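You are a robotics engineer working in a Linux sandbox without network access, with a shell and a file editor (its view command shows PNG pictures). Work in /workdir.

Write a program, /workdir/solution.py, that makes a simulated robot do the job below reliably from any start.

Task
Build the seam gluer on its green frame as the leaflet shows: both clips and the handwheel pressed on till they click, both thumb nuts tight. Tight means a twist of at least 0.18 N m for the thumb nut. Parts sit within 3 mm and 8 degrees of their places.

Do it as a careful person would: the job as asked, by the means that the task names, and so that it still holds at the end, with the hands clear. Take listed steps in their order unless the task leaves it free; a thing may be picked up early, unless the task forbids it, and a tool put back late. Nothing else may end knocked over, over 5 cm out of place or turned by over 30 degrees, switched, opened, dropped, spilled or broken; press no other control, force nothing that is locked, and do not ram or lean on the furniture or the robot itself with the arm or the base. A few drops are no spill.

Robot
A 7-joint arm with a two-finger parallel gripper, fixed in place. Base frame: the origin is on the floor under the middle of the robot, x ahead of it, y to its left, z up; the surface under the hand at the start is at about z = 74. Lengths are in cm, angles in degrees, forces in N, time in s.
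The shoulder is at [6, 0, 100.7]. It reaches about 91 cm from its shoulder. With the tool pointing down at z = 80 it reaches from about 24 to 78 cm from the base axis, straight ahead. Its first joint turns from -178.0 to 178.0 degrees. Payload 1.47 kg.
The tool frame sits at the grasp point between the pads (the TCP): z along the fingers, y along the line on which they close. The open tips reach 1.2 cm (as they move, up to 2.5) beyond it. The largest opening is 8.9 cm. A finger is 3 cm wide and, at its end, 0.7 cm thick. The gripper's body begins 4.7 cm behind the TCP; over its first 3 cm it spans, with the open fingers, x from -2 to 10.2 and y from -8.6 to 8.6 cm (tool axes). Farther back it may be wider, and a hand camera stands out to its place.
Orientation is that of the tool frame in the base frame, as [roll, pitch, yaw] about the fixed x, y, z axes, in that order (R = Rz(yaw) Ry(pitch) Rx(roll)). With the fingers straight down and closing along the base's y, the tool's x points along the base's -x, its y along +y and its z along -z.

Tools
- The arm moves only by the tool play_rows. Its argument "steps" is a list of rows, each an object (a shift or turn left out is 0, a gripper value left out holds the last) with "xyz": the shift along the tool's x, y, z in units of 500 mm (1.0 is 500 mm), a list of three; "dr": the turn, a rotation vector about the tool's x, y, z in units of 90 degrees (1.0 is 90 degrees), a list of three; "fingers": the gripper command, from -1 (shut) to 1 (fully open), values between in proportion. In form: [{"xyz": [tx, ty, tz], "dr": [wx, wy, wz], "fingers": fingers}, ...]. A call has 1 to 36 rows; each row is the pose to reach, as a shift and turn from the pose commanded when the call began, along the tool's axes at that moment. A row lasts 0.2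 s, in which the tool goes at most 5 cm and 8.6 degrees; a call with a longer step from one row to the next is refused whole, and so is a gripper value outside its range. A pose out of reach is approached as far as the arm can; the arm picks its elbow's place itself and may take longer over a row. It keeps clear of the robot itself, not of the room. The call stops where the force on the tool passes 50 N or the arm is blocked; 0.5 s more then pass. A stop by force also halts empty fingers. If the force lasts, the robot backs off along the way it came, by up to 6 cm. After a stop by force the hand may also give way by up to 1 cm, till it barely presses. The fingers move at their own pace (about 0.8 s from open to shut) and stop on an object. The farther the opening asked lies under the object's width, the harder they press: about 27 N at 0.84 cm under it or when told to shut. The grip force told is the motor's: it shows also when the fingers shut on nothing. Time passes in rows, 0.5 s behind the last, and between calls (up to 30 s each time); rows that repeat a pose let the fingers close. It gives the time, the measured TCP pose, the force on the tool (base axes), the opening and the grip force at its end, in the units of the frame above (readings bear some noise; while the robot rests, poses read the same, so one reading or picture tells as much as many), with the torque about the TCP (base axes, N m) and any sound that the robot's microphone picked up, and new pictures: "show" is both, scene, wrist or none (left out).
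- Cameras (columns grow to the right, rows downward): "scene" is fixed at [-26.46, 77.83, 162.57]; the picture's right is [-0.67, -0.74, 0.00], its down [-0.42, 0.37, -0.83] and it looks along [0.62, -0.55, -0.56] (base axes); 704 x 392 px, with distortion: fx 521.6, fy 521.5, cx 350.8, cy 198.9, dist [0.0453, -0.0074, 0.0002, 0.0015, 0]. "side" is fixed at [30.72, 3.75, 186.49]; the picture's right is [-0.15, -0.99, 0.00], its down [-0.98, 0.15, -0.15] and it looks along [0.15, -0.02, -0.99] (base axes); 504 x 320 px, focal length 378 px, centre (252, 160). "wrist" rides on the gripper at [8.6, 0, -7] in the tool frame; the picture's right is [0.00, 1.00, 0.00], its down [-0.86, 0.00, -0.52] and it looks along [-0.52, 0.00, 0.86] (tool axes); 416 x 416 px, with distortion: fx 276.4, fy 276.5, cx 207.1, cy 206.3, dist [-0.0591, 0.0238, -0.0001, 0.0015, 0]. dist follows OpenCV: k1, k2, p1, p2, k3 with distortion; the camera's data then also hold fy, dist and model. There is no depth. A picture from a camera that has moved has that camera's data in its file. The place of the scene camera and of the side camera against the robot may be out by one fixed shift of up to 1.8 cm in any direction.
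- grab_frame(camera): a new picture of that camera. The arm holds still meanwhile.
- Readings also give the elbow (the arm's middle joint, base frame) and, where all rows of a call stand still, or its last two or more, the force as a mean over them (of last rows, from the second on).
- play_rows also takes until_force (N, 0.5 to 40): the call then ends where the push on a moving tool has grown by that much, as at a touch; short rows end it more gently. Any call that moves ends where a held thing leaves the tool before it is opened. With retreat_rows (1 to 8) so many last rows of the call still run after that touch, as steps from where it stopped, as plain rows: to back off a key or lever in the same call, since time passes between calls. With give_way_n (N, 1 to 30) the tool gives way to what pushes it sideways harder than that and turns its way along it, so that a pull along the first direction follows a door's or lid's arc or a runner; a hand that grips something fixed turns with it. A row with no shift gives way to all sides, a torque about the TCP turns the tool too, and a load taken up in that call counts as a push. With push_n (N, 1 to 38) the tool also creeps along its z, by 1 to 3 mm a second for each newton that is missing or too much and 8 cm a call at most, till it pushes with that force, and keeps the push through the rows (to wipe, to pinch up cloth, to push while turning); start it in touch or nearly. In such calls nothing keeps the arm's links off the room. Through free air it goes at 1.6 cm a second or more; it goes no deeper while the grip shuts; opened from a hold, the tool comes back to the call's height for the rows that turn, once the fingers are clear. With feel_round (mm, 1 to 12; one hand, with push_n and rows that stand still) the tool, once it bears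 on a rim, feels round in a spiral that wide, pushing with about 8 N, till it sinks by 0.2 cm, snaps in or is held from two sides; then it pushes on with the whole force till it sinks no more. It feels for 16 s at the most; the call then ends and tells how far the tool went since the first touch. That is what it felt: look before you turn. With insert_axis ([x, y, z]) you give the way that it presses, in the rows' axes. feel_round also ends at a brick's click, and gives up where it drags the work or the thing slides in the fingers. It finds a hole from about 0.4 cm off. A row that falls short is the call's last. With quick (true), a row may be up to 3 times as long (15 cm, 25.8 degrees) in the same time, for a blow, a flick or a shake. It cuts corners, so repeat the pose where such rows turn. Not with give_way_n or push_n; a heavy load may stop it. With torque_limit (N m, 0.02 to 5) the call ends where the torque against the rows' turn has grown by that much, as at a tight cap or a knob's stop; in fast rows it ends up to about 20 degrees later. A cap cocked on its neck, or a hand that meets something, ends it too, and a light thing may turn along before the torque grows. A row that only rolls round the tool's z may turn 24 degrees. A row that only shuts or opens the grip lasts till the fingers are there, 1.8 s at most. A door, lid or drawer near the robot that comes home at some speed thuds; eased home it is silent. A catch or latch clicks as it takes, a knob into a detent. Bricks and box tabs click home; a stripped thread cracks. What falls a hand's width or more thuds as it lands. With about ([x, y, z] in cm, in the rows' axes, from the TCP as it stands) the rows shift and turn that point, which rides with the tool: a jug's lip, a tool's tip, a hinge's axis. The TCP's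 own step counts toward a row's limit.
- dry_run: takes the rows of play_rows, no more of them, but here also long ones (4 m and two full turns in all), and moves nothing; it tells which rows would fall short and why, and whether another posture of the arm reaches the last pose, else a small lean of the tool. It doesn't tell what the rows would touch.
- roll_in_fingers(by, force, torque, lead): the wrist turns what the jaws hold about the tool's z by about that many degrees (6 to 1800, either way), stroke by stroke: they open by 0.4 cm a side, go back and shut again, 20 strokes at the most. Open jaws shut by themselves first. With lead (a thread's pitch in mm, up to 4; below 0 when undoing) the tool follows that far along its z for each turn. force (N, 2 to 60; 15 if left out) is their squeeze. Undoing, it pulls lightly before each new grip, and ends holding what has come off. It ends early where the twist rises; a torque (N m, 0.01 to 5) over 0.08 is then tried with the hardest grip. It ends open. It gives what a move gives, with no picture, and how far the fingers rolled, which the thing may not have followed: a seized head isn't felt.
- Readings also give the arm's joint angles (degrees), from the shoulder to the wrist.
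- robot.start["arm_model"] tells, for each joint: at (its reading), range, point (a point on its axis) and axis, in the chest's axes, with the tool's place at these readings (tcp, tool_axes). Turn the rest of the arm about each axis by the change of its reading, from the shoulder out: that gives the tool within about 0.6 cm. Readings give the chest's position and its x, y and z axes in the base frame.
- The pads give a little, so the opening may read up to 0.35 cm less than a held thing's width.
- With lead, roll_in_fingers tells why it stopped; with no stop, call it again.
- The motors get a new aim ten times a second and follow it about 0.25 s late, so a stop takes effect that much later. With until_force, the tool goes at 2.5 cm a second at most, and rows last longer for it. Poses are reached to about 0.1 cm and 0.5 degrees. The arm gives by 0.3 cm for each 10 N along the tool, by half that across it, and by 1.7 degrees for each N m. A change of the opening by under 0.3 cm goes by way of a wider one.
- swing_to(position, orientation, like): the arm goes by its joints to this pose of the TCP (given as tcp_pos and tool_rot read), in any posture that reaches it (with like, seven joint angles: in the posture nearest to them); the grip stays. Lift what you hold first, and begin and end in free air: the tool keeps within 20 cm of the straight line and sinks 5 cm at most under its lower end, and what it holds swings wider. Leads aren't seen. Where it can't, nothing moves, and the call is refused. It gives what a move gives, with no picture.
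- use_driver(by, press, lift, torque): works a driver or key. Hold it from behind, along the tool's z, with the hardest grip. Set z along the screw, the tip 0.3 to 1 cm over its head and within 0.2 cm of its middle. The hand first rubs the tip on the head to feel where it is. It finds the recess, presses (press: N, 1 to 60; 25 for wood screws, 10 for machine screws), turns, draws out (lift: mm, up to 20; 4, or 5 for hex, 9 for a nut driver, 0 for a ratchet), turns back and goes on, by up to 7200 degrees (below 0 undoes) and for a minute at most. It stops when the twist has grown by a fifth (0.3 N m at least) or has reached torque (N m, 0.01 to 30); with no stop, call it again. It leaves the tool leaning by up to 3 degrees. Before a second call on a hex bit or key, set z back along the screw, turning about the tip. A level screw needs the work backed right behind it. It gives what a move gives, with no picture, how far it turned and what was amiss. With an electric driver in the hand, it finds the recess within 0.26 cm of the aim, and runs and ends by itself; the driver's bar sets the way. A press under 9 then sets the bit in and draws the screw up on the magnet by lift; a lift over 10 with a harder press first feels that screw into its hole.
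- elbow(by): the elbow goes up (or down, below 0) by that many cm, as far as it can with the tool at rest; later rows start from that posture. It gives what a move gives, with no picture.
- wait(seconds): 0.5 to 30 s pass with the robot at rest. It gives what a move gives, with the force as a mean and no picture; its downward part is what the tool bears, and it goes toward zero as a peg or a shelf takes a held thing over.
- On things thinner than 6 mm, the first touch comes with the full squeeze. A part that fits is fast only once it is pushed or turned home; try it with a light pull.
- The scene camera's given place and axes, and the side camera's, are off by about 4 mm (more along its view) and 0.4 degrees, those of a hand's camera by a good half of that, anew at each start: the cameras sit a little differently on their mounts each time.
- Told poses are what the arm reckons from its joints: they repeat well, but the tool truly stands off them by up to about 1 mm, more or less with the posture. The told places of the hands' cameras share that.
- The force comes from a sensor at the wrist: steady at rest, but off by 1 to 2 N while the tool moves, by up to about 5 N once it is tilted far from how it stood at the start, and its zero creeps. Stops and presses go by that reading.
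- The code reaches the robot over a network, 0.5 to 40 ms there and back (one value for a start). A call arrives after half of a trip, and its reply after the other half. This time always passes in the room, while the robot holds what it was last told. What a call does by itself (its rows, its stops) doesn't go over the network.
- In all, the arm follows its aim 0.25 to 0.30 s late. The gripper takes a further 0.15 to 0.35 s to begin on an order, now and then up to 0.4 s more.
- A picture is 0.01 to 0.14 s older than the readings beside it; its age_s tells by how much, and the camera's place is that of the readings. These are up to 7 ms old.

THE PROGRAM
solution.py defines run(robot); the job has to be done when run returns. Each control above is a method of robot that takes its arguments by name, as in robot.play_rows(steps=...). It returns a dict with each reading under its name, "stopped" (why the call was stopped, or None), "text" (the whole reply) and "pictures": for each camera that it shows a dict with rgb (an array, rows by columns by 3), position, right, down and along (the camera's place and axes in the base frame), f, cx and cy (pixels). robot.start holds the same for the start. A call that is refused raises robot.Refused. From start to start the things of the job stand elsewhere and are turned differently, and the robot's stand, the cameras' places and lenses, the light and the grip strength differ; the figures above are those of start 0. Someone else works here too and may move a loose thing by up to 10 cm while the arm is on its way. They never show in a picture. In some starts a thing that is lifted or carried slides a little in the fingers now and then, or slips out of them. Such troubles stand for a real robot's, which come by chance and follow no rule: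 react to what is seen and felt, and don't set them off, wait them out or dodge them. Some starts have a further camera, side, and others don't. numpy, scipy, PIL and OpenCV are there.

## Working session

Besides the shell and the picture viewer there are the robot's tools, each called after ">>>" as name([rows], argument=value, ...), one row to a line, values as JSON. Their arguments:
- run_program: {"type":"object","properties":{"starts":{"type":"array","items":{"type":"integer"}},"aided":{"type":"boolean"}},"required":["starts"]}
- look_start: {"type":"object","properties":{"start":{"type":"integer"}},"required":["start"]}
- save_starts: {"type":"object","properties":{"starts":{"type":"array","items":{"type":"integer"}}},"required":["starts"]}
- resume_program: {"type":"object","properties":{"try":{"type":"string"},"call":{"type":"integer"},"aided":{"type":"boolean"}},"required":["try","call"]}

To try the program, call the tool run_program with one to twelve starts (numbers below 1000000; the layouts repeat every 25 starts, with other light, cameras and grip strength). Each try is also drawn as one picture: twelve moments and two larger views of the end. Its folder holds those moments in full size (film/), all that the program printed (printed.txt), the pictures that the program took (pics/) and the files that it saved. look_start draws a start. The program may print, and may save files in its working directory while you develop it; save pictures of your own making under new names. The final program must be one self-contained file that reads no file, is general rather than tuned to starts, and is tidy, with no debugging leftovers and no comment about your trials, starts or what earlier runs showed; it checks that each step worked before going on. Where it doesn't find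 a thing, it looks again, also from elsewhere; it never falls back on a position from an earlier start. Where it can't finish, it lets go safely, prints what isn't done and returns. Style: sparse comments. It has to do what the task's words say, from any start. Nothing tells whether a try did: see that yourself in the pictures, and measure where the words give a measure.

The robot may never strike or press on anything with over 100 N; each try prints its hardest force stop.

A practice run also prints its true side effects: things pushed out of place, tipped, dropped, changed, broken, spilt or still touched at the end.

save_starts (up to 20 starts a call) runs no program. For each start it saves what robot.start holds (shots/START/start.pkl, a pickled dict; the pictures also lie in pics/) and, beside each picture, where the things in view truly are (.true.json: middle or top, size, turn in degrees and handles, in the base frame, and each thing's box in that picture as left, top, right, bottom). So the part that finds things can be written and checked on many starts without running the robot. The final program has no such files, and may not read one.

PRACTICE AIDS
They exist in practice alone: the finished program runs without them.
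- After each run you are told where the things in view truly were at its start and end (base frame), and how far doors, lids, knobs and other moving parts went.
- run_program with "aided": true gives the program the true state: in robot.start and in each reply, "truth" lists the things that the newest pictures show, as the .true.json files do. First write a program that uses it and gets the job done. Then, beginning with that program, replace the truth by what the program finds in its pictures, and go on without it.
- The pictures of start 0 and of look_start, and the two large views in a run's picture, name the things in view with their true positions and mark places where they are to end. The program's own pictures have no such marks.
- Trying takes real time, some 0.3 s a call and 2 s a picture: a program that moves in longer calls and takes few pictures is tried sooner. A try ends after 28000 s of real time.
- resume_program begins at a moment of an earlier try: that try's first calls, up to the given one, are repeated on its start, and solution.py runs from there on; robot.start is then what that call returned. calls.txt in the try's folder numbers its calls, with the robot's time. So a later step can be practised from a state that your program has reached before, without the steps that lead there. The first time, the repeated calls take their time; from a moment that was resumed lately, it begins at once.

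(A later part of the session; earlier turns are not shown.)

```bash
cd /workdir; cat src/f_scene.py; cat src/d_parts.py src/e_hand.py
```

```text
# ---------------------------------------------------------------- what lies where

TABLE_FRONT = 35
LEDGES = (0.2, 1.2, 2.4, 5.0, 7.6)


class Thing:
    def __init__(self, kind, T, score=1.0):
        self.kind, self.T, self.score = kind, T, score
        self.loose, self.shunned, self.regrips = kind in PARTS, [], 0

    @property
    def middle(self):
        return apply(self.T, self.kind.middle)


def apart(things):
    """The best thing at each spot, best first."""
    kept = []
    for thing in sorted(things, key=lambda t: -t.score):
        if thing.score > 0.2 and all(np.linalg.norm(thing.middle - t.middle) > 2.5 for t in kept):
            kept.append(thing)
    return kept


class Scene:
    """The things found so far, and the walls and boards around them."""

    def __init__(self, table):
        self.table = table
        self.things, self.borders = [], []
        self.first_views, self.first_spots = [], []
        self.frame = None

    def solids(self, *but):
        return [(t.kind.shape, t.T) for t in self.things if t not in but] + self.borders

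    def near(self, point, radius, *but):
        """The solids that come within radius of the point."""
        local = [(s, T, apply(inv(T), point)) for s, T in self.solids(*but)]
        return [(s, T) for s, T, p in local if np.linalg.norm(p - np.clip(p, s.low, s.high)) < radius]

    def usual_rests(self, kind):
        lifts = {PLATE: (0, 0.7, 1.4), FEED: (0, 0.7, 1.4), STEEL: (1.2,), RUBBER: (1.8,), ROD: (2.6,), WHEEL: (0.3,)}
        return [kind.lying(np.eye(4), self.table + lift) for lift in lifts.get(kind, (0,))]

    def settle(self, kind, T, views, *but, free=False, trust=0.0):
        """The thing fitted to the pictures from about this pose. trust stands in for a colour that doesn't suit."""
        slack = leeway(0.5, 0.3 if kind.round == 1 else 0.03, 0.2, 8)
        if free or kind in (PLATE, FEED):
            slack = leeway(0.5, 0.8, 10, 8)
        others, P = self.near(apply(T, kind.middle), 12, *but), apply(T, kind.shape.wire[::23]) + 0.2 * EZ
        if len(views) > 1:
            worth = [v.shows(P, others).mean() / gap(v.camera, T) for v in views]
            views = [views[k] for k in np.argsort(worth)[-5:] if worth[k] > 0] or views[:1]
        reach = int(np.clip(0.7 * views[0].f[0] / min(gap(v.camera, T) for v in views), 5, 14))
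        T, share = fit(kind.shape, T, views, slack, others, (reach, 5, 3, 2, 1.5))
        inside = self.bordered(apply(T, kind.shape.wire[::9])).mean() > 0.1
        return Thing(kind, T, 0.0 if inside else share * max(colour_fit(kind, T, views, others), trust))

    def search(self, kind, flats, rests, tries=24, free=False):
        """The places where the pictures may show such a thing, best first."""
        seeds, views = [], [flat.view for flat in flats]
        lookalikes = kind.lookalikes if rests[0][2, 2] > 0.99 else [np.eye(4)]
        for flat in flats:
            spots = [spot for rest in rests for spot in flat.spots(kind, rest, 30)]
            middles = np.reshape([apply(T, kind.middle) for _, T in spots], (-1, 3))
            seeds += itertools.compress(spots, flat.view.shows(middles + [0, 0, 0.3], self.solids()) & ~self.taken(kind, middles))
        tried, found = [], []
        for _, T in sorted(seeds, key=lambda seed: -seed[0]):
            if len(tried) < tries and all(gap(T, U) > 0.7 or angle(T, kind.nearest_twin(U, T)) > 20 for U in tried):
                tried.append(T)
                found += [self.settle(kind, T @ S, views, free=free) for S in lookalikes]
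        found = sorted(found, key=lambda t: -t.score)
        found += [self.settle(kind, t.T, views, free=free) for t in found[:5]]
        return sorted(found, key=lambda t: -t.score)

    def find_stray(self, kind, flats, fallen):
        """The places where a part may lie that has been moved or has fallen, best first."""
        views, rests = [flat.view for flat in flats], steady_rests(kind)
        found = self.search(kind, flats, self.usual_rests(kind), 16)[:6]
        for R in rests:
            found += self.search(kind, flats, [kind.lying(R, self.table)], 12)[:4]
        found = self.weigh(found, views, fallen)
        if not found or found[0].score < 0.65:
            lifted = [self.search(kind, flats, [kind.lying(R, self.table + z) for z in LEDGES], 16, True)[:4] for R in rests]
            found = apart(found + self.weigh(sum(lifted, []), views, fallen))
        return apart(self.weigh([self.best_lie(t, views) for t in found[:3]], views, fallen) + found)

    def best_lie(self, thing, views):
        """Tries the other ways in which a part could lie at this spot, also on a slant."""
        kind, (T, rest) = thing.kind, resting(thing.kind, thing.T)
        yaw, floor = heading((T @ inv(RESTS[rest]))[:3, 0]), apply(T, kind.shape.wire)[:, 2].min()
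        found = [thing]
        for R, a in itertools.product(steady_rests(kind), (0, 90, 180, 270)):
            for level in {self.table, max(self.table, round(floor, 1))}:
                U = kind.lying(turn(EZ, yaw + a) @ R, level)
                U = shift(*(thing.middle - apply(U, kind.middle))[:2]) @ U
                found.append(self.settle(kind, U, views, free=level > self.table))
        found = sorted(found, key=lambda t: -t.score)[:4]
        found += [self.settle(kind, t.T, views, free=True) for t in found]
        best = max(found, key=lambda t: t.score * (1 if self.grounded(kind, t.T, 2, 0.15) is None else 1.07))
        return Thing(kind, resting(kind, best.T)[0], best.score)

    def grounded(self, kind, T, tilt=4.0, height=0.5):
        """The pose laid flat on the table or on the plate rest if it nearly lies there, else None."""
        U, rest = resting(kind, T)
        upright, middle = U @ inv(RESTS[rest]), apply(T, kind.middle)
        for lift in (0, REST.shape.high[2]) if kind in (PLATE, FEED) else (0,):
            U = kind.lying(turn(EZ, heading(upright[:3, 0])) @ RESTS[rest], self.table + lift)
            off = middle - apply(U, kind.middle)
            if upright[2, 2] > np.cos(np.radians(tilt)) and abs(off[2]) < height:
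                return shift(*off[:2]) @ U

    def weigh(self, found, views, fallen):
        """Marks down what few pictures show, and what was to be seen before the part fell."""
        weighed = []
        for thing in found:
            P = apply(thing.T, thing.kind.shape.wire[::7])
            if P[:, 2].min() > self.table - 0.5 and not self.taken(thing.kind, thing.middle[None])[0]:
                sight = sum(v.shows(P + [0, 0, 0.2], self.near(thing.middle, 20)).mean() for v in views)
                score = thing.score * min(0.55 + 0.3 * sight, 1)
                if fallen and all(np.linalg.norm(thing.middle - spot) > 3 for spot in self.first_spots):
                    before = [v for v in self.first_views if v.shows(P).mean() > 0.5]
                    score -= 0.7 * max(self.settle(thing.kind, thing.T, before).score - 0.2, 0) if before else 0
                weighed.append(Thing(thing.kind, self.above_table(thing.kind, thing.T), score))
        return apart(weighed)

    def astray(self, thing, views):
        """The pose of a part that clearly isn't at its known place, else None."""
        shape, others = thing.kind.shape, self.near(thing.middle, 15, thing)
        if not self.in_sight(thing, views, 0.15):
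            return None
        share = polish(shape, thing.T, views, leeway(0.05, 0.05, 0.5, 0.5), others)[1]
        guesses = [nudge(thing.T, np.r_[0, 0, up, np.radians(tilt) @ thing.T[:3, :3].T]) for up, tilt in (
            (0, (0, 0, 0)), (0.7, (0, 0, 0)), (1.5, (0, 0, 0)), (2.5, (0, 0, 0)), (1, (10, 0, 0)), (1, (-10, 0, 0)), (1, (0, 15, 0)), (1, (0, -15, 0)))]
        T, best = best_fit(fit(shape, guess, views, leeway(0.3, 0.5, 6, 3), others, (9, 5, 3, 2, 1.5)) for guess in guesses)
        self.debug = share, best, T
        T = thing.kind.nearest_twin(T, thing.T)
        off = np.abs(apply(T, thing.kind.middle) - thing.middle) > (0.28, 0.28, 0.4)
        return T if share < 0.25 or (best > 1.15 * share and (off.any() or angle(T, thing.T) > 7)) else None

    def lacks(self, kind):
        return kind.count - sum(t.kind is kind for t in self.things)

    def loose(self, kind):
        return [t for t in self.things if t.kind is kind and t.loose]

    def take_stock(self, flats, least):
        """Adds the things that are lacking, as far as the pictures show them that well."""
        for kind in (RUBBER, PAN, PLATE, FEED, CLIP, GUIDE, LOW, NUT, ROD, STEEL, REST, TALL, BLOCK, WHEEL):
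            if self.lacks(kind):
                for thing in self.search(kind, flats, self.usual_rests(kind)):
                    if thing.score > least and self.lacks(kind) and not self.taken(kind, thing.middle[None])[0]:
                        self.things.append(Thing(kind, self.above_table(kind, thing.T), thing.score))

    def add_holders(self, views):
        """The rack under the rollers and the cradle under the handwheel."""
        for kind, holder in ((RUBBER, RACK), (WHEEL, CRADLE)):
            for thing in self.loose(kind):
                T = shift(*thing.T[:2, 3], self.table) @ turn(EZ, heading(thing.T[:3, 1]) - 90)
                self.things.append(self.settle(RACK, T, views) if holder is RACK else Thing(holder, T))

    def confirm(self, thing, views):
        """The thing as these pictures show it near its known pose, or None."""
        kind = thing.kind
        lookalikes = kind.lookalikes if thing.T[2, 2] > 0.99 else [np.eye(4)]
        starts = [nudge(thing.T @ S, np.r_[d, 0, 0, 0, np.radians(a)]) for S in lookalikes
                  for d, a in (((0, 0), 0), ((0, 0), 14), ((0, 0), -14), ((0.6, 0), 0), ((-0.6, 0), 0), ((0, 0.6), 0), ((0, -0.6), 0))]
        found = [self.settle(kind, T, views, thing, trust=0.65) for T in starts]
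        best = max(found, key=lambda t: t.score * (1.06 if angle(t.T, thing.T) < 45 else 1))
        if best.score > 0.4:
            others = self.near(best.middle, 12, thing)
            flat = self.grounded(kind, best.T, height=0.2 if kind.round == 1 else 0.45)
            slack = leeway(0.3, 0.3, 3 if kind in (PLATE, FEED) else 0.3, 3) if flat is None else leeway(0.3, 0.005, 0.05, 3)
            T = polish(kind.shape, best.T if flat is None else flat, views, slack, others)[0]
            return Thing(kind, self.above_table(kind, T), best.score)

    def above_table(self, kind, T):
        return raised(T, max(self.table - apply(T, kind.shape.wire)[:, 2].min(), 0))

    def in_sight(self, thing, views, share=0.6):
        P, others = apply(thing.T, thing.kind.shape.wire[::7]) + [0, 0, 0.2], self.solids(thing)
        return [v for v in views if v.shows(P, others).mean() > share]

    def refine_near(self, centre, views):
        for thing in self.things:
            if thing.loose and thing is not centre and gap(thing.T, centre.T) < 12 and self.in_sight(thing, views):
                seen = self.settle(thing.kind, thing.T, views, thing)
                thing.T = self.above_table(thing.kind, seen.T) if seen.score > 0.55 else thing.T

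    def recheck(self, views):
        """Forgets the loose parts that are no longer where they were."""
        for thing in [t for t in self.things if t.loose]:
            showing = self.in_sight(thing, views)
            if showing and self.settle(thing.kind, thing.T, showing, thing).score < 0.35:
                self.things.remove(thing)

    def taken(self, kind, P):
        """Which points lie off the table or in a part that is known already."""
        out = self.bordered(P)
        if self.frame:
            out |= apply(inv(self.frame.T), P)[:, 0] < -TABLE_FRONT
        for thing in self.things:
            Q, shape = apply(inv(thing.T), P), thing.kind.shape
            if thing.kind in PARTS and (thing.kind is not PAN or kind is PAN or kind.grey):
                out |= np.all((Q > shape.low - 0.3) & (Q < shape.high + 0.3), 1)
        return out

    def find_borders(self, flats):
        """Long straight edges at table level round the frame: leaning boards behind it, walls beside it."""
        self.borders = []
        depth, side = np.arange(13, 62, 0.25), np.arange(-80, 80, 0.5)
        grid = np.dstack([*np.meshgrid(depth, side, indexing="ij"), np.zeros((len(depth), len(side)))])
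        for yaw, swings in ((0, range(-6, 7)), (90, (0,)), (-90, (0,))):
            lines = []
            for T in (self.frame.T @ turn(EZ, yaw + a) for a in swings):
                edge, seen = self.edge_map(flats, apply(T, grid), heading(T[:3, 1]))
                lined = ndimage.binary_closing(ndimage.uniform_filter1d(edge, 3, axis=1) > 0.4, np.ones((1, 7)))
                for i, run in ndimage.find_objects(ndimage.label(lined, [[0, 0, 0], [1, 1, 1], [0, 0, 0]])[0]):
                    a, b = side[run][[0, -1]]
                    ends = seen[i, :run.start][0, -6:].all(), seen[i, run.stop:][0, :6].all()
                    if b - a > (19 if all(ends) else 12) and yaw == 0:
                        a, b = a - (0.4 if ends[0] else 40), b + (0.4 if ends[1] else 40)
                        lines.append((depth[i][0] - edge[i, run].sum() / 20, T, depth[i][0], a, b, 15))
                    elif b - a > 12 and yaw != 0 and lined[i].sum() > 0.6 * seen[i].sum():
                        lines.append((depth[i][0], T, depth[i][0], -99, 99, 0))
            for _, T, d, a, b, back in sorted(lines, key=lambda line: line[0]):
                if not self.bordered(apply(T, [[d + 3, np.clip(0, a + 1.5, b - 1.5), 1]])).any():
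                    outline = [(d - 1, -1), (d - 1 + back, 27 if back else 80), (d + 60, 27), (d + 60, -1)]
                    self.borders.append((Shape([Prism(1, a, b, outline)], 99), T))

    def edge_map(self, flats, P, direction):
        """How clear an edge of that heading runs through each point of the table, and where any picture shows it."""
        edge, seen = np.zeros(P.shape[:2]), np.zeros(P.shape[:2])
        for flat in flats:
            plane = flat.edges(self.table)[round(direction / 180 * flat.WAYS) % flat.WAYS]
            at = np.float32((P[..., :2] - flat.xy[0, 0]) / flat.CELL)[..., ::-1].copy()
            edge += cv2.remap(cv2.dilate(plane, np.ones((3, 3), np.uint8)), at, None, cv2.INTER_LINEAR)
            seen += cv2.remap(flat.tints(self.table)[1], at, None, cv2.INTER_NEAREST)
        seen *= ~self.bordered(P.reshape(-1, 3)).reshape(seen.shape)
        return edge * (seen > 0) / np.maximum(seen, 1), seen > 0

    def bordered(self, P):
        return np.any([np.zeros(len(P), bool)] + [shape.contains(apply(inv(T), P)) for shape, T in self.borders], 0)


# ---------------------------------------------------------------- the kit

def slider(height, top, bottom):
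    def outline(w):
        return ([(-w, 0)] + (arc(0, 0, 0.53, 180, 0, 7) if bottom else []) + [(w, 0), (w, height)]
                + (arc(0, height, 0.53, 0, -180, 7) if top else []) + [(-w, height)])
    return Shape([Prism(1, -0.96, -0.675, outline(1.6)), Prism(1, -0.675, 0.675, outline(1.06)),
                  Prism(1, 0.675, 0.96, outline(1.6))], 0.15)


def slab(x, y, height, bore, holes):
    return Shape([Prism(2, 0, height, rect(-x, x, -y, y), *(circle(u, v, bore) for u, v in holes))], 0.2)


def rounded(x, y, r):
    return [p for k, (u, v) in enumerate(((1, 1), (-1, 1), (-1, -1), (1, -1)))
            for p in arc(u * (x - r), v * (y - r), r, 90 * k, 90 * k + 90, 4)]


def roller(radius, tail):
    return Shape(spindle((0.45, -tail, -6.35), (0.73, -6.35, -5), (radius, -5, 5), (0.73, 5, 6.35), (0.45, 6.35, 8.6)))


def frame_shape():
    prisms = [box(-9.8, 8.2, -9, 9, 0, 0.93)]
    upright = [(-2.2, 0.93), (3.99, 0.93), (3.99, 7.57), (3.85, 7.57), (3.29, 6.97), (3.29, 6.16), (2.2, 6.16),
               (2.2, 11.65), (1.1, 11.65), (1.1, 3.93), (-1.1, 3.93), (-1.1, 11.65), (-2.2, 11.65)]
    for s in (1, -1):
        prisms += [Prism(1, s * 6.83, s * 8.01, upright),
                   box(-7.88, -3.55, s * 3.7, s * 5.12, 0.93, 7.35), box(5.0, 7.41, s * 3.7, s * 5.12, 0.93, 6.9),
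                   Prism(1, -3, 3, rect(min(s * 3.05, s * 3.45), max(s * 3.05, s * 3.45), 0.93, 1.55)),
                   box(-2, 2, s * 5.83, s * 6.23, 0.93, 1.55)]
        prisms += [Prism(2, z0, z1, circle(x, s * y, r, 12)) for x, y, r, z0, z1 in (
            (1.66, 7.42, 0.26, 11.65, 12.5), (-1.66, 7.42, 0.26, 11.65, 12.5), (-6.92, 4.4, 0.28, 7.35, 10.55),
            (-4.12, 4.4, 0.25, 7.35, 9.35), (6.23, 4.4, 0.25, 6.9, 8.12))]
    return Shape(prisms, 0.3, lambda P: (abs(P[:, 2] - 11.45) < 0.35) & (abs(P[:, 1]) > 6))


class Kind:
    """A sort of thing. colour bounds its tint; twins names its axes of half turns, a capital that of any turn."""

    def __init__(self, name, shape, colour, twins="z", count=1):
        self.name, self.shape, self.colour, self.count = name, shape, np.float32(colour), count
        self.middle = (shape.low + shape.high) / 2
        self.round = next(("XYZ".index(a) for a in twins if a.isupper()), None)
        axes = [np.eye(3)["xyz".index(a)] for a in twins if a.islower()]
        self.twins = [np.eye(4)] + [pose(self.middle) @ turn(axis, 180) @ pose(-self.middle) for axis in axes]
        self.lookalikes = [np.eye(4)]
        self.grey = colour in (METAL, WHITE, BLACK)
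        self.plans = {}

    def painted(self, P):
        """Which of these points have its colour: of a roller only the barrel."""
        return abs(P[:, 1]) < (5.1 if self.round == 1 else np.inf)

    def lying(self, R, level):
        """The pose with this turn that rests on the level."""
        return shift(z=level - apply(R, self.shape.wire)[:, 2].min()) @ R

    def nearest_twin(self, T, like):
        """Of the poses that look the same as T, the one turned least from like."""
        twins = [T @ S for S in self.twins]
        if self.round is not None:
            a, b = (self.round + 1) % 3, (self.round + 2) % 3
            turns = [U[:3, :3].T @ like[:3, :3] for U in twins]
            twins = [U @ turn(np.eye(3)[self.round], heading((R[a, a] + R[b, b], R[b, a] - R[a, b]))) for U, R in zip(twins, turns)]
        return min(twins, key=lambda U: angle(U, like))

    def span(self, rest):
        """The turn about the vertical after which it looks the same."""
        if self.round is not None:
            return 0 if abs(rest[2, self.round]) > 0.9 else 360 / len(self.twins)
        return 180 if any((rest @ S @ inv(rest))[2, 2] > 0.9 for S in self.twins[1:]) else 360

    def plan(self, rest):
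        """Seen from above: points and directions of its lower edges, points on it and points around it."""
        key = rest.round(2).tobytes()
        if key not in self.plans:
            eye = apply(inv(rest), [60, 50, 1e4])
            k = self.shape.seen_from(eye)[0]
            P, tangent = apply(rest, self.shape.P[k]), self.shape.tangent[k] @ rest[:3, :3].T
            k = np.flatnonzero((abs(tangent[:, 2]) < 0.8) & (P[:, 2] < P[:, 2].min() + (4 if self is FRAME else 7)))
            k = k[np.linspace(0, len(k) - 1, 56).astype(int)]
            skin, wire = (Q[self.painted(Q)] for Q in (self.shape.skin, self.shape.wire))
            skin = skin[~self.shape.hides(skin + 0.2 * unit(eye), eye)]
            skin, wire = apply(rest, skin[np.linspace(0, len(skin) - 1, 23).astype(int)]), apply(rest, wire)
            ways = np.c_[circle(0, 0, 1), np.zeros(16)]
            halo = wire[np.argmax(wire @ ways.T, 0)] + ways * (0.6 + 0.25 * np.ptp(P[k, 2]))
            self.plans[key] = P[k], tangent[k], skin, halo
        return self.plans[key]


GREEN = (-1.3, 0.1, -0.8, -0.2, -0.05, 0.35)
WOOD = (-0.9, 0.3, 0.15, 0.42, 0.15, 0.45)
METAL = (-0.5, 0.9, -0.08, 0.08, -0.14, 0.14)
BRASS = (-0.9, 0.6, 0.1, 0.36, 0.42, 0.95)
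BLACK = (-2.0, -0.25, -0.1, 0.1, -0.25, 0.08)
WHITE = (0.1, 1.2, -0.05, 0.1, -0.08, 0.12)

FRAME = Kind("frame", frame_shape(), GREEN, "")
RACK = Kind("rack", Shape([box(-9.25, 9.25, -8, 8, 0, 0.45), box(-9.25, 9.25, 7, 8, 0.45, 2.9),
                           box(-9.25, 9.25, -8, -7, 0.45, 2.9)], 0.3), WOOD)
REST = Kind("plate rest", Shape([box(-7.5, 7.5, 2, 3, 0, 1.4), box(-7.5, 7.5, -3, -2, 0, 1.4),
                                 box(-1.2, 1.2, -2, 2, 0, 0.6)], 0.3), WOOD)
CRADLE = Kind("wheel cradle", Shape([box(-2.6, 2.6, -1.6, 1.6, 0, 1.2)], 0.3), WOOD)
PAN = Kind("paste pan", Shape([Prism(2, 0.3, 3.6, rounded(2.9, 5.7, 0.66), rounded(2.66, 5.46, 0.45)),
                               Prism(2, 0, 0.3, rounded(2.9, 5.7, 0.66))], 0.25), METAL)
LOW = Kind("low bronze bearing", slider(1.8, True, False), (-1.2, 0.7, 0.08, 0.36, 0.28, 0.95), "z", 2)
TALL = Kind("tall white bearing", slider(3.8, True, True), WHITE, "xyz", 2)
BLOCK = Kind("black pressure block", slider(2.08, False, True), BLACK, "z", 2)
STEEL = Kind("steel paste roller", roller(2.2, 10.8), METAL, "Y")
RUBBER = Kind("red rubber roller", roller(1.6, 8.6), (-0.8, 0.2, 0.55, 1.2, -0.1, 0.25), "Yz")
ROD = Kind("brass metering rod", Shape(spindle((0.38, -8.25, -5), (0.54, -6.7, -6.3), (0.6, -5, 5), (0.38, 5, 8.25),
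                                               (0.54, 6.3, 6.7), (0.78, 8.25, 10.4))), BRASS, "Y")
CLIP = Kind("orange clip", slab(2.4, 0.9, 1.4, 0.28, [(1.66, 0), (-1.66, 0)]), (-0.8, 0.3, 0.45, 0.8, 0.3, 0.8), "z", 2)
WHEEL = Kind("handwheel", Shape([Prism(1, -0.9, 0.9, circle(0, 0, 2.09, 24), circle(0, 0, 0.5)),
                                 Prism(1, -1.12, -0.9, circle(0, 0, 1.25, 24))]), BLACK, "Y")
PLATE = Kind("yellow delivery plate", slab(1.9, 5.6, 0.8, 0.34, [(0, 4.4), (0, -4.4)]),
             (-0.3, 0.6, -0.02, 0.24, 0.42, 1.05), "xyz")
FEED = Kind("feed table", slab(2.9, 5.6, 0.6, 0.355, [(u, v) for u in (1.4, -1.4) for v in (4.4, -4.4)]), METAL, "xyz")
GUIDE = Kind("blue side guide", slab(2.7, 0.8, 1.2, 0.35, [(1.4, 0), (-1.4, 0)]),
             (-0.8, 0.4, -0.6, -0.2, -0.6, -0.2), "xyz", 2)
NUT = Kind("thumb nut", Shape([Prism(2, 0, 0.4, circle(0, 0, 0.7), circle(0, 0, 0.28)),
                               Prism(2, 0.4, 1.42, circle(0, 0, 1.28, 24), circle(0, 0, 0.28))], 0.15), BRASS, "Z", 2)
FRAME.lookalikes = [pose(FRAME.middle) @ turn(EZ, a) @ pose(-FRAME.middle) for a in (0, 90, 180, 270)]
for _kind in (STEEL, ROD, WHEEL):
    _kind.lookalikes += [shift(y=share * _kind.middle[1]) @ turn(EZ, 180) for share in (0, 2.3)]
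for _kind in (LOW, TALL, BLOCK):
    _kind.lookalikes.append(turn(EZ, 90))
PARTS = (PAN, LOW, STEEL, ROD, TALL, RUBBER, BLOCK, CLIP, WHEEL, PLATE, FEED, GUIDE, NUT)


# ---------------------------------------------------------------- the hand

def fingertip(width):
    """How far the tips reach beyond the TCP at this opening."""
    return np.sqrt(5.5 ** 2 - (width / 2 - 0.9) ** 2) - 2.99


def hand_boxes(width):
    """The hand's room as low and high corners in tool axes; the first four are the fingers."""
    h, tip = width / 2, fingertip(width)
    sided = [(1.55, 0.72, tip - 1.0, tip), (1.55, 1.45, tip - 4.0, tip - 1.0),
             (1.7, 2.3, tip - 4.8, tip - 4.0), (2.0, 4.2, -9.0, tip - 4.8)]
    boxes = [((-x, min(s * h, s * (h + t)), z0), (x, max(s * h, s * (h + t)), z1)) for x, t, z0, z1 in sided for s in (1, -1)]
    return np.array(boxes + [((-2.0, -4.2, -7.7), (2.0, 4.2, -4.57)), ((-3.8, -5.2, -17.0), (3.8, 5.2, -7.7)),
                             ((-4.8, -4.8, -30.0), (4.8, 4.8, -17.0)), ((6.4, -2.1, -10.4), (11.3, 2.1, -5.4)),
                             ((3.0, -0.8, -13.5), (8.0, 0.8, -8.5))])


@functools.lru_cache(32)
def finger_screen(width):
    """What of the hand can hide things from its camera."""
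    h, tip = width / 2, fingertip(width)
    return Shape([box(-x, x, s * (h + t0), s * (h + t1), z0, z1) for s in (1, -1) for x, t0, t1, z0, z1 in (
        (1.62, 0.03, 0.8, tip - 4.2, tip + 0.05), (1.1, 0.8, 1.45, tip - 4.2, tip - 1.2), (1.8, 0, 2.0, -6, tip - 3.7),
        (1.8, 2.0, 4.0, -6, tip - 5))], 9)


def finger_shape(width):
    h, tip = width / 2, fingertip(width)
    return Shape([box(-1.42, 1.58, s * h, s * (h + 0.68), tip - 4.2, tip - 0.22) for s in (1, -1)], 0.15,
                 lambda P: (P[:, 2] < tip - 3.5) | ((abs(P[:, 1]) > h + 0.6) & (P[:, 2] < tip - 1.2)))
```

```bash
cd /workdir; cat src/a_base.py src/b_shapes.py; cat dev/hooks.py dev/build.py dev/sm.sh dev/rv.py; ls runs | tail -20
```

```text
"""Builds the seam gluer. Lengths are in cm, angles in degrees, poses are 4 x 4 matrices."""
import bisect
import collections
import copy
import functools
import itertools
import re

import cv2
import numpy as np
from scipy import ndimage
from scipy.spatial import cKDTree
from scipy.spatial.transform import Rotation

EX, EY, EZ = np.eye(3)


# ---------------------------------------------------------------- poses

def pose(p=(0, 0, 0), R=None):
    T = np.eye(4)
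    T[:3, 3] = p
    if R is not None:
        T[:3, :3] = R
    return T


def shift(x=0.0, y=0.0, z=0.0):
    return pose((x, y, z))


def raised(T, by):
    return shift(z=by) @ T


def turn(axis, degrees):
    return pose(R=cv2.Rodrigues(np.radians(degrees) * np.asarray(axis, float))[0])


def inv(T):
    return pose(-T[:3, :3].T @ T[:3, 3], T[:3, :3].T)


def apply(T, P):
    return np.asarray(P, float) @ T[:3, :3].T + T[:3, 3]


def rotvec(R):
    return Rotation.from_matrix(R[:3, :3]).as_rotvec()


def angle(A, B):
    return np.degrees(2 * np.arcsin(min(np.linalg.norm(A[:3, :3] - B[:3, :3]) / 8 ** 0.5, 1)))


def gap(A, B):
    return np.linalg.norm(A[:3, 3] - B[:3, 3])


def heading(v):
    return np.degrees(np.arctan2(v[1], v[0]))


def wrap(a):
    return (a + 180) % 360 - 180


def unit(v):
    return v / np.maximum(np.linalg.norm(v, axis=-1, keepdims=True), 1e-9)


def nudge(T, d):
    """T shifted by d[:3] and turned about its own origin by d[3:] (radians)."""
    return pose(T[:3, 3] + d[:3], cv2.Rodrigues(np.asarray(d[3:], float))[0] @ T[:3, :3])


def reading_pose(reply):
    return pose(reply["tcp_pos"], Rotation.from_euler("xyz", reply["tool_rot"], degrees=True).as_matrix())


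# ---------------------------------------------------------------- shapes

def rect(u0, u1, v0, v1):
    return [(u0, v0), (u1, v0), (u1, v1), (u0, v1)]


def arc(u, v, r, a0, a1, n):
    return [(u + r * np.cos(a), v + r * np.sin(a)) for a in np.radians(np.linspace(a0, a1, n))]


def circle(u, v, r, n=16):
    return arc(u, v, r * (1 + 3.3 / n ** 2), 0, 360, n + 1)[:-1]


class Prism:
    """An outline with holes, drawn out along one axis; the outline uses the other two in their order."""

    def __init__(self, axis, lo, hi, outline, *holes):
        self.order = [a for a in range(3) if a != axis] + [axis]
        self.lo, self.hi = min(lo, hi), max(lo, hi)
        self.rings = []
        for k, ring in enumerate((outline,) + holes):
            ring = np.array(ring, float)
            after = np.roll(ring, -1, 0)
            area = np.sum(ring[:, 0] * after[:, 1] - ring[:, 1] * after[:, 0])
            self.rings.append(ring if (area > 0) == (k == 0) else ring[::-1])
        self.a = np.vstack(self.rings)
        self.d = np.vstack([np.roll(r, -1, 0) - r for r in self.rings])
        self.low = self.lift([*self.a.min(0), self.lo])
        self.high = self.lift([*self.a.max(0), self.hi])

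    def lift(self, P):
        return np.asarray(P, float)[..., np.argsort(self.order)]

    def covers(self, uv):
        s = (uv[:, 1:2] - self.a[:, 1]) / np.where(self.d[:, 1] == 0, 1e-12, self.d[:, 1])
        return ((s >= 0) & (s < 1) & (self.a[:, 0] + s * self.d[:, 0] > uv[:, :1])).sum(1) % 2 == 1

    def contains(self, P):
        out = np.all((P > self.low) & (P < self.high), 1)
        out[out] = self.covers(P[out][:, self.order[:2]])
        return out

    def cuts(self, P, D, near, far):
        """Which of the rays P + t D meet it while they are in its box, from t = near to far."""
        p, d, near, far = P[:, self.order[:2]], D[:, self.order[:2]], near[:, None], far[:, None]
        wu, wv = self.a[:, 0] - p[:, :1], self.a[:, 1] - p[:, 1:]
        det = d[:, :1] * self.d[:, 1] - d[:, 1:] * self.d[:, 0] + 1e-12
        t, s = (wu * self.d[:, 1] - wv * self.d[:, 0]) / det, (wu * d[:, 1:] - wv * d[:, :1]) / det
        return ((t > near) & (t < far) & (s >= 0) & (s <= 1)).any(1) | self.covers(p + d * (near + far) / 2)

    def edges(self):
        """Each edge as its two ends and the normals of its two faces."""
        for ring in self.rings:
            d = unit(np.roll(ring, -1, 0) - ring)
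            normal = np.c_[d[:, 1], -d[:, 0], 0 * d[:, 0]]
            for k, a in enumerate(ring):
                b = ring[(k + 1) % len(ring)]
                yield self.lift([[*a, self.lo], [*b, self.lo], normal[k], -EZ])
                yield self.lift([[*a, self.hi], [*b, self.hi], normal[k], EZ])
                yield self.lift([[*a, self.lo], [*a, self.hi], normal[k], normal[k - 1]])


def box(x0, x1, y0, y1, z0, z1):
    return Prism(2, z0, z1, rect(x0, x1, y0, y1))


def spindle(*steps):
    """Round steps (radius, from, to) along y."""
    return [Prism(1, a, b, circle(0, 0, r, 24)) for r, a, b in steps]


class Shape:
    """A union of prisms, with points along its edges; mute picks points that aren't to be matched."""

    def __init__(self, prisms, step=0.2, mute=None):
        self.prisms = prisms
        self.boxes = np.array([[p.low for p in prisms], [p.high for p in prisms]])
        self.plain = np.array([len(p.a) == 4 and not p.d.prod(1).any() for p in prisms])
        self.low, self.high = self.boxes[0].min(0), self.boxes[1].max(0)
        rows = []
        for a, b, n1, n2 in itertools.chain(*(p.edges() for p in prisms)):
            n = max(1, int(np.linalg.norm(b - a) / step))
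            rows += [(a + (b - a) * (k + 0.5) / n, unit(b - a), n1, n2) for k in range(n)]
        P, tangent, n1, n2 = np.array(rows).transpose(1, 0, 2)
        sharp = np.sum(n1 * n2, 1) < 0.8
        ahead, side1, side2 = (self.contains(P + 0.02 * d) for d in (n1 + n2, n1 - n2, n2 - n1))
        keep = np.where(sharp, np.where(ahead, ~(side1 & side2), side1 == side2), ~ahead)
        self.wire = P[keep]
        if mute:
            keep &= ~mute(P)
        fold = (sharp & ahead)[:, None]
        out = np.where(fold & side1[:, None], n2 - n1, np.where(fold & side2[:, None], n1 - n2, n1 + n2))
        self.P, self.tangent, self.n1, self.n2 = P[keep], tangent[keep], n1[keep], n2[keep]
        self.sharp, self.outside = sharp[keep], (P + 0.02 * out)[keep]

    def skin(self):
        """Points just under the surface, about evenly spread."""
        step = np.clip(np.linalg.norm(self.high - self.low) / 25, 0.2, 0.4)
        P = np.vstack([np.stack(np.meshgrid(*(np.linspace(a + 0.04, b - 0.04, int((b - a) / step) + 2)
                                              for a, b in zip(p.low, p.high))), -1).reshape(-1, 3) for p in self.prisms])
        P = P[self.contains(P)]
        return P[~np.all([self.contains(P + s * 0.7 * step * e) for e in np.eye(3) for s in (1, -1)], 0)]

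    def cloud(self):
        return np.vstack([self.wire, self.skin])

    def contains(self, P):
        return np.any([p.contains(P) for p in self.prisms], 0)

    def hides(self, P, eye):
        D, near, far = eye - P + 1e-9, 0.0, 1.0
        for k in range(3):
            t0, t1 = (self.boxes[:, :, k, None] - P[:, k]) / D[:, k]
            near, far = np.maximum(near, np.minimum(t0, t1)), np.minimum(far, np.maximum(t0, t1))
        crossed = near < far
        out = crossed[self.plain].any(0)
        for i in np.flatnonzero(crossed.any(1) & ~self.plain):
            k = np.flatnonzero(crossed[i] & ~out)
            out[k] = self.prisms[i].cuts(P[k], D[k], near[i, k], far[i, k])
        return out

    def seen_from(self, eye):
        """The edge points in sight, and which of them lie on the outline."""
        f1, f2 = (np.sum(n * (eye - self.P), 1) > 0 for n in (self.n1, self.n2))
        k = np.flatnonzero(np.where(self.sharp, f1 | f2, f1 != f2))
        k = k[~self.hides(self.outside[k], eye)]
        return k, (f1 != f2)[k]




# ================= development hooks
import pickle, traceback, os, time, re
np.set_printoptions(precision=2, suppress=True, linewidth=200)
NAME = {v: n for n, v in list(globals().items()) if isinstance(v, Kind) and n.isupper()}
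STATE = dict(calls=0, looks=[], job=None, t0=time.time(), rt=0)
def log(*a):
    with open('log.txt', 'a') as f: print(*a, file=f)
def rel(T):
    j = STATE['job']
    F = j.scene.frame.T if j.scene.frame else np.eye(4)
    U = inv(F) @ T
    return f"{U[:3, 3]} r{np.degrees(rotvec(U)).round(1)}"
def hand(T):
    j = STATE['job']; F = j.scene.frame.T if j.scene.frame else np.eye(4); c = split(T)
    return f"{(inv(F) @ T)[:3, 3]} yaw {c[6]:.1f} tilt {np.degrees(c[3:5]).round(1)}"
def err(kind, T):
    tr = STATE.get('truth')
    if not tr: return ''
    tr = tr['things'] if isinstance(tr, dict) else tr
    c = [np.array(o['centre']) - apply(T, kind.middle) for o in tr if o['name'] == kind.name]
    return f"T-E {min(c, key=np.linalg.norm)}" if c and min(map(np.linalg.norm, c)) < 4 else ''
class Spy:
    def __init__(self, r): self.r = r
    def __getattr__(self, n):
        f = getattr(self.r, n)
        if n in ('start', 'Refused'): return f
        def g(**k):
            t = time.time(); x = f(**k); STATE['rt'] += time.time() - t
            if n == 'grab_frame': STATE['truth'] = x.get('truth')
            return x
        return g
def wrap_(cls, name, after=None, before=None):
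    f = getattr(cls, name)
    def g(self, *a, **k):
        if before: before(self, *a, **k)
        r = f(self, *a, **k)
        if after: after(self, r, *a, **k)
        return r
    setattr(cls, name, g)
def _call(self, r, name, **k):
    STATE['calls'] += 1; R = self.reply
    opts = {a: b for a, b in k.items() if a != 'steps'}
    extra = ' | '.join(l for l in R['text'].split('\n') if not re.match(r'\s*(time_s|tcp_pos|tool_rot|contact_force|ft_torque|gripper_width|grip_force|joint angles|joints allow|mean force|elbow|chest)', l))
    log(f"   #{STATE['calls']} t{R['time_s']:.0f} {name[:4]} {len(k.get('steps', ()))} {opts or ''} -> {hand(self.pose)} F{np.array(R['contact_force']).round(1)} w{R['gripper_width']:.2f} q{np.round(R['joint angles']).astype(int)[[2,4,5,6]]} {extra[:500].replace('the force on the tool changed by as much as was asked; the commanded pose now lies on the row', '').replace('s line, as far along as the tool got', '')}")
wrap_(Arm, 'call', _call)
def _look(self, v):
    STATE['calls'] += 1; v.number = STATE['calls']
    STATE['looks'].append((v.number, v.camera, v.hand, self.width)); log(f"   #{v.number} look")
    pickle.dump(STATE['looks'], open('looks.pkl', 'wb'))
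wrap_(Arm, 'look', _look)
def things(j): return [(NAME[t.kind], t.T, t.loose, t.score, t.regrips) for t in j.scene.things]
def _mount(self, kind, seat, *a, **k):
    log(f"== MOUNT {NAME[kind]} {seat} after call {STATE['calls']} real {time.time() - STATE['t0']:.0f} robot {STATE['rt']:.0f}")
    pickle.dump(dict(things=things(self), borders=[(s.prisms[0].lo, s.prisms[0].hi, s.prisms[0].rings[0], T) for s, T in self.scene.borders],
                     table=self.scene.table, mount=self.arm.mount, correction=self.arm.correction), open(f"state{STATE['calls']}.pkl", 'wb'))
wrap_(Job, 'mount', before=_mount)
wrap_(Job, 'survey', lambda self, r: log('SURVEY frame', self.scene.frame.T[:3, 3], 'corr', self.arm.correction[:3, 3], [(round(heading(T[:3, 0])), s.low[:2], round(float(s.high[1]), 1)) for s, T in self.scene.borders], '\n' + '\n'.join(f"     {NAME[t.kind]} {t.middle} {t.score:.2f}" for t in self.scene.things)))
wrap_(Job, 'plan', lambda self, p, thing, place: log(f"  plan {NAME[thing.kind]} at {thing.middle} NONE") if p is None else log(f"  plan {NAME[thing.kind]} at {thing.middle} cost {p.cost:.1f} pick {hand(p.at)} w{p.width:.2f} G{p.grip[:3, 3]} put {hand(p.goal @ p.grip)} drop {p.drop:.1f}", 'direct' if p.place is place else 'STAGE'))
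wrap_(Scene, 'confirm', lambda self, t, thing, views: log('  confirm', 'LOST' if t is None else f"{t.score:.2f} moved {t.middle - thing.middle} {angle(t.T, thing.T):.1f} {err(t.kind, t.T)}"))
def _held(self, view): STATE['g'] = self.grip
def _held2(self, r, view):
    k = self.held.kind; a, b, slid, firm = self.debug; m = lambda g: apply(inv(g), k.middle); T = view.hand @ inv(self.grip)
    log(f"  held {a:.2f} slid {m(self.grip) - m(STATE['g'])} {angle(self.grip, STATE['g']):.1f} | firm {m(inv(firm) @ view.hand) - m(STATE['g'])} | loose {b:.2f} {m(inv(slid) @ view.hand) - m(STATE['g'])} {angle(slid, firm):.1f} {err(k, T)}")
wrap_(Job, 'see_held', _held2, _held)
wrap_(Job, 'line_up', lambda self, r, plan: log(f"  aim -> tool {hand(r[0])} drop {r[1]:.1f}"))
def _as0(self, *a): self.debug = None
wrap_(Scene, 'astray', lambda self, r, thing, views: log("  inspect", 'hidden' if self.debug is None else f"{'ASTRAY' if r is not None else 'ok'} {self.debug[0]:.2f} free {self.debug[1]:.2f} {(self.debug[2] - thing.T)[:3, 3]} {angle(thing.kind.nearest_twin(self.debug[2], thing.T), thing.T):.1f}", err(thing.kind, thing.T)), _as0)
wrap_(Scene, 'find_stray', lambda self, r, kind, flats, fallen: log('  stray', *[f'{rel(t.T)} {t.score:.2f} {err(kind, t.T)};' for t in r[:2]]))
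wrap_(Job, 'drag', before=lambda self, thing: log('  DRAG', NAME[thing.kind]))
wrap_(Job, 'look_for', before=lambda self, kind, *a, **k: log('  LOOK FOR', NAME[kind]))
_Mishap = Mishap.__init__
def _mi(self, *a): log('  MISHAP', *a); _Mishap(self, *a)
Mishap.__init__ = _mi
_init = Job.__init__
def _ji(self, robot): _init(self, robot); STATE['job'] = self
Job.__init__ = _ji
_run = run
def run(robot):
    if RESUME:
        S = pickle.loads(RESUME[1]); STATE['calls'] = RESUME[0] - 1
        def survey(self):
            self.arm.mount, self.arm.correction, self.scene.table = S['mount'], S['correction'], S['table']
            self.scene.borders = [(Shape([Prism(1, a, b, ring)], 99), T) for a, b, ring, T in S['borders']]
            for n, T, loose, score, regrips in S['things']:
                t = Thing(globals()[n], T, score); t.loose, t.regrips = loose, regrips; self.scene.things.append(t)
            self.scene.frame = self.scene.things[0]
        Job.survey = survey
        robot.start.setdefault('pictures', {})
        if 'wrist' not in robot.start['pictures']: robot.start['pictures']['wrist'] = robot.grab_frame(camera='wrist')['pictures']['wrist']; STATE['calls'] += 1
        done = {}
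        for n, T, loose, *_ in S['things']: done[n] = done.get(n, 0) + (not loose)
        m = Job.mount
        def mount(self, kind, *a, **k):
            if done.get(NAME[kind], 0) > 0: done[NAME[kind]] -= 1; return
            return m(self, kind, *a, **k)
        Job.mount = mount
    if STOP:
        m2 = Job.mount
        def mount2(self, kind, *a, **k):
            if NAME[kind] == STOP: _mount(self, kind, *a); raise SystemExit
            return m2(self, kind, *a, **k)
        Job.mount = mount2
    t0 = time.time()
    try: _run(Spy(robot))
    except SystemExit: pass
    except Exception: log(traceback.format_exc()); print(traceback.format_exc()[-600:])
    log(f"END real {time.time() - t0:.0f}s robot {STATE['rt']:.0f} cpu {time.process_time():.0f}")
import sys,glob,pickle
# build.py final | dev [stop=KIND] [resume=run:call] [extra=file]
src=''.join(open(f).read() for f in sorted(glob.glob('/workdir/src/*.py')))
o=dict(a.split('=') for a in sys.argv[2:])
if sys.argv[1]=='dev':
    R=None
    if 'resume' in o:
        r,c=o['resume'].split(':'); R=(int(c),open(glob.glob(f'/workdir/runs/{r}*/state{c}.pkl')[0],'rb').read())
    src+=f"\nRESUME = {R!r}\nSTOP = {o.get('stop')!r}\n"+(open(o['extra']).read() if 'extra' in o else '')+open('/workdir/dev/hooks.py').read()
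open('/workdir/solution.py','w').write(src); compile(src,'s','exec')
#!/bin/bash
# sm.sh rundir-prefix [from] : short log
for d in /workdir/runs/$1*; do echo "##### $d"
sed -n "/${2:-MOUNT}/,\$p" $d/log.txt | grep -v "^  File\|^    [a-zA-Z~^]\|^ *[~^]" | sed 's/  */ /g; s/\[ /[/g; s/ \]/]/g' | python -c "
import sys,re
prev=None
for l in sys.stdin:
    l=l.rstrip()
    if re.match(r' #\d+ look',l): continue
    if l.startswith(' plan'): prev=l; continue
    if l.startswith(' #'):
        if not re.search('heard|stopped|roll|push_n|reach',l): continue
        l=re.sub(r\"'insert_axis': \[.*?\]| q\[.*?\]| tilt \[.*?\]\",'',l)
    if prev and not l.startswith(' confirm'): print(re.sub(r' G\[.*? put \[.*?\]',' put',prev)[:170]); prev=None
    print(l[:${3:-210}])
"; done
from all import *
import glob,json
def rundir(r): return glob.glob(f'/workdir/runs/{r}*')[0]
def looks(r):
    d=rundir(r); L=pickle.load(open(d+'/looks.pkl','rb')); fs=sorted(glob.glob(d+'/pics/*_wrist.json'),key=lambda f:int(f.split('/')[-1].split('_')[0]))[-len(L):]; out={}
    for (n,cam,hand,w),f in zip(L,fs):
        p=json.load(open(f)); p['rgb']=cv2.imread(f[:-5]+'.png')[:,:,::-1]; out[n]=(p,cam,hand,w)
    return out
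def view(L,n): p,cam,hand,w=L[n]; return View(p,cam,hand,finger_screen(round(w,1)))
def state(r,c=None):
    fs=sorted(glob.glob(rundir(r)+'/state*.pkl'),key=lambda f:int(f.split('state')[-1][:-4])); f=fs[-1] if c is None else [f for f in fs if int(f.split('state')[-1][:-4])<=c][-1]
    D=pickle.load(open(f,'rb')); S=Scene(D['table']); S.borders=[(Shape([Prism(1,a,b,ring)],99),T) for a,b,ring,T in D['borders']]
    for n,T,loose,score,rg in D['things']:
        t=Thing(globals()[n],T,score); t.loose=loose; S.things.append(t)
    S.frame=S.things[0]; return S
def rp(S,p,r=(0,0,0)): return S.frame.T@nudge(pose(p),np.r_[0,0,0,np.radians(r)])
009_start6
009_start8
009_start9
010_start2
011_start2
012_start2
013_start2
014_start2
015_start1
015_start3
016_start0
016_start10
016_start4
016_start6
016_start7
016_start8
017_start0
017_start10
017_start4
017_start6
```

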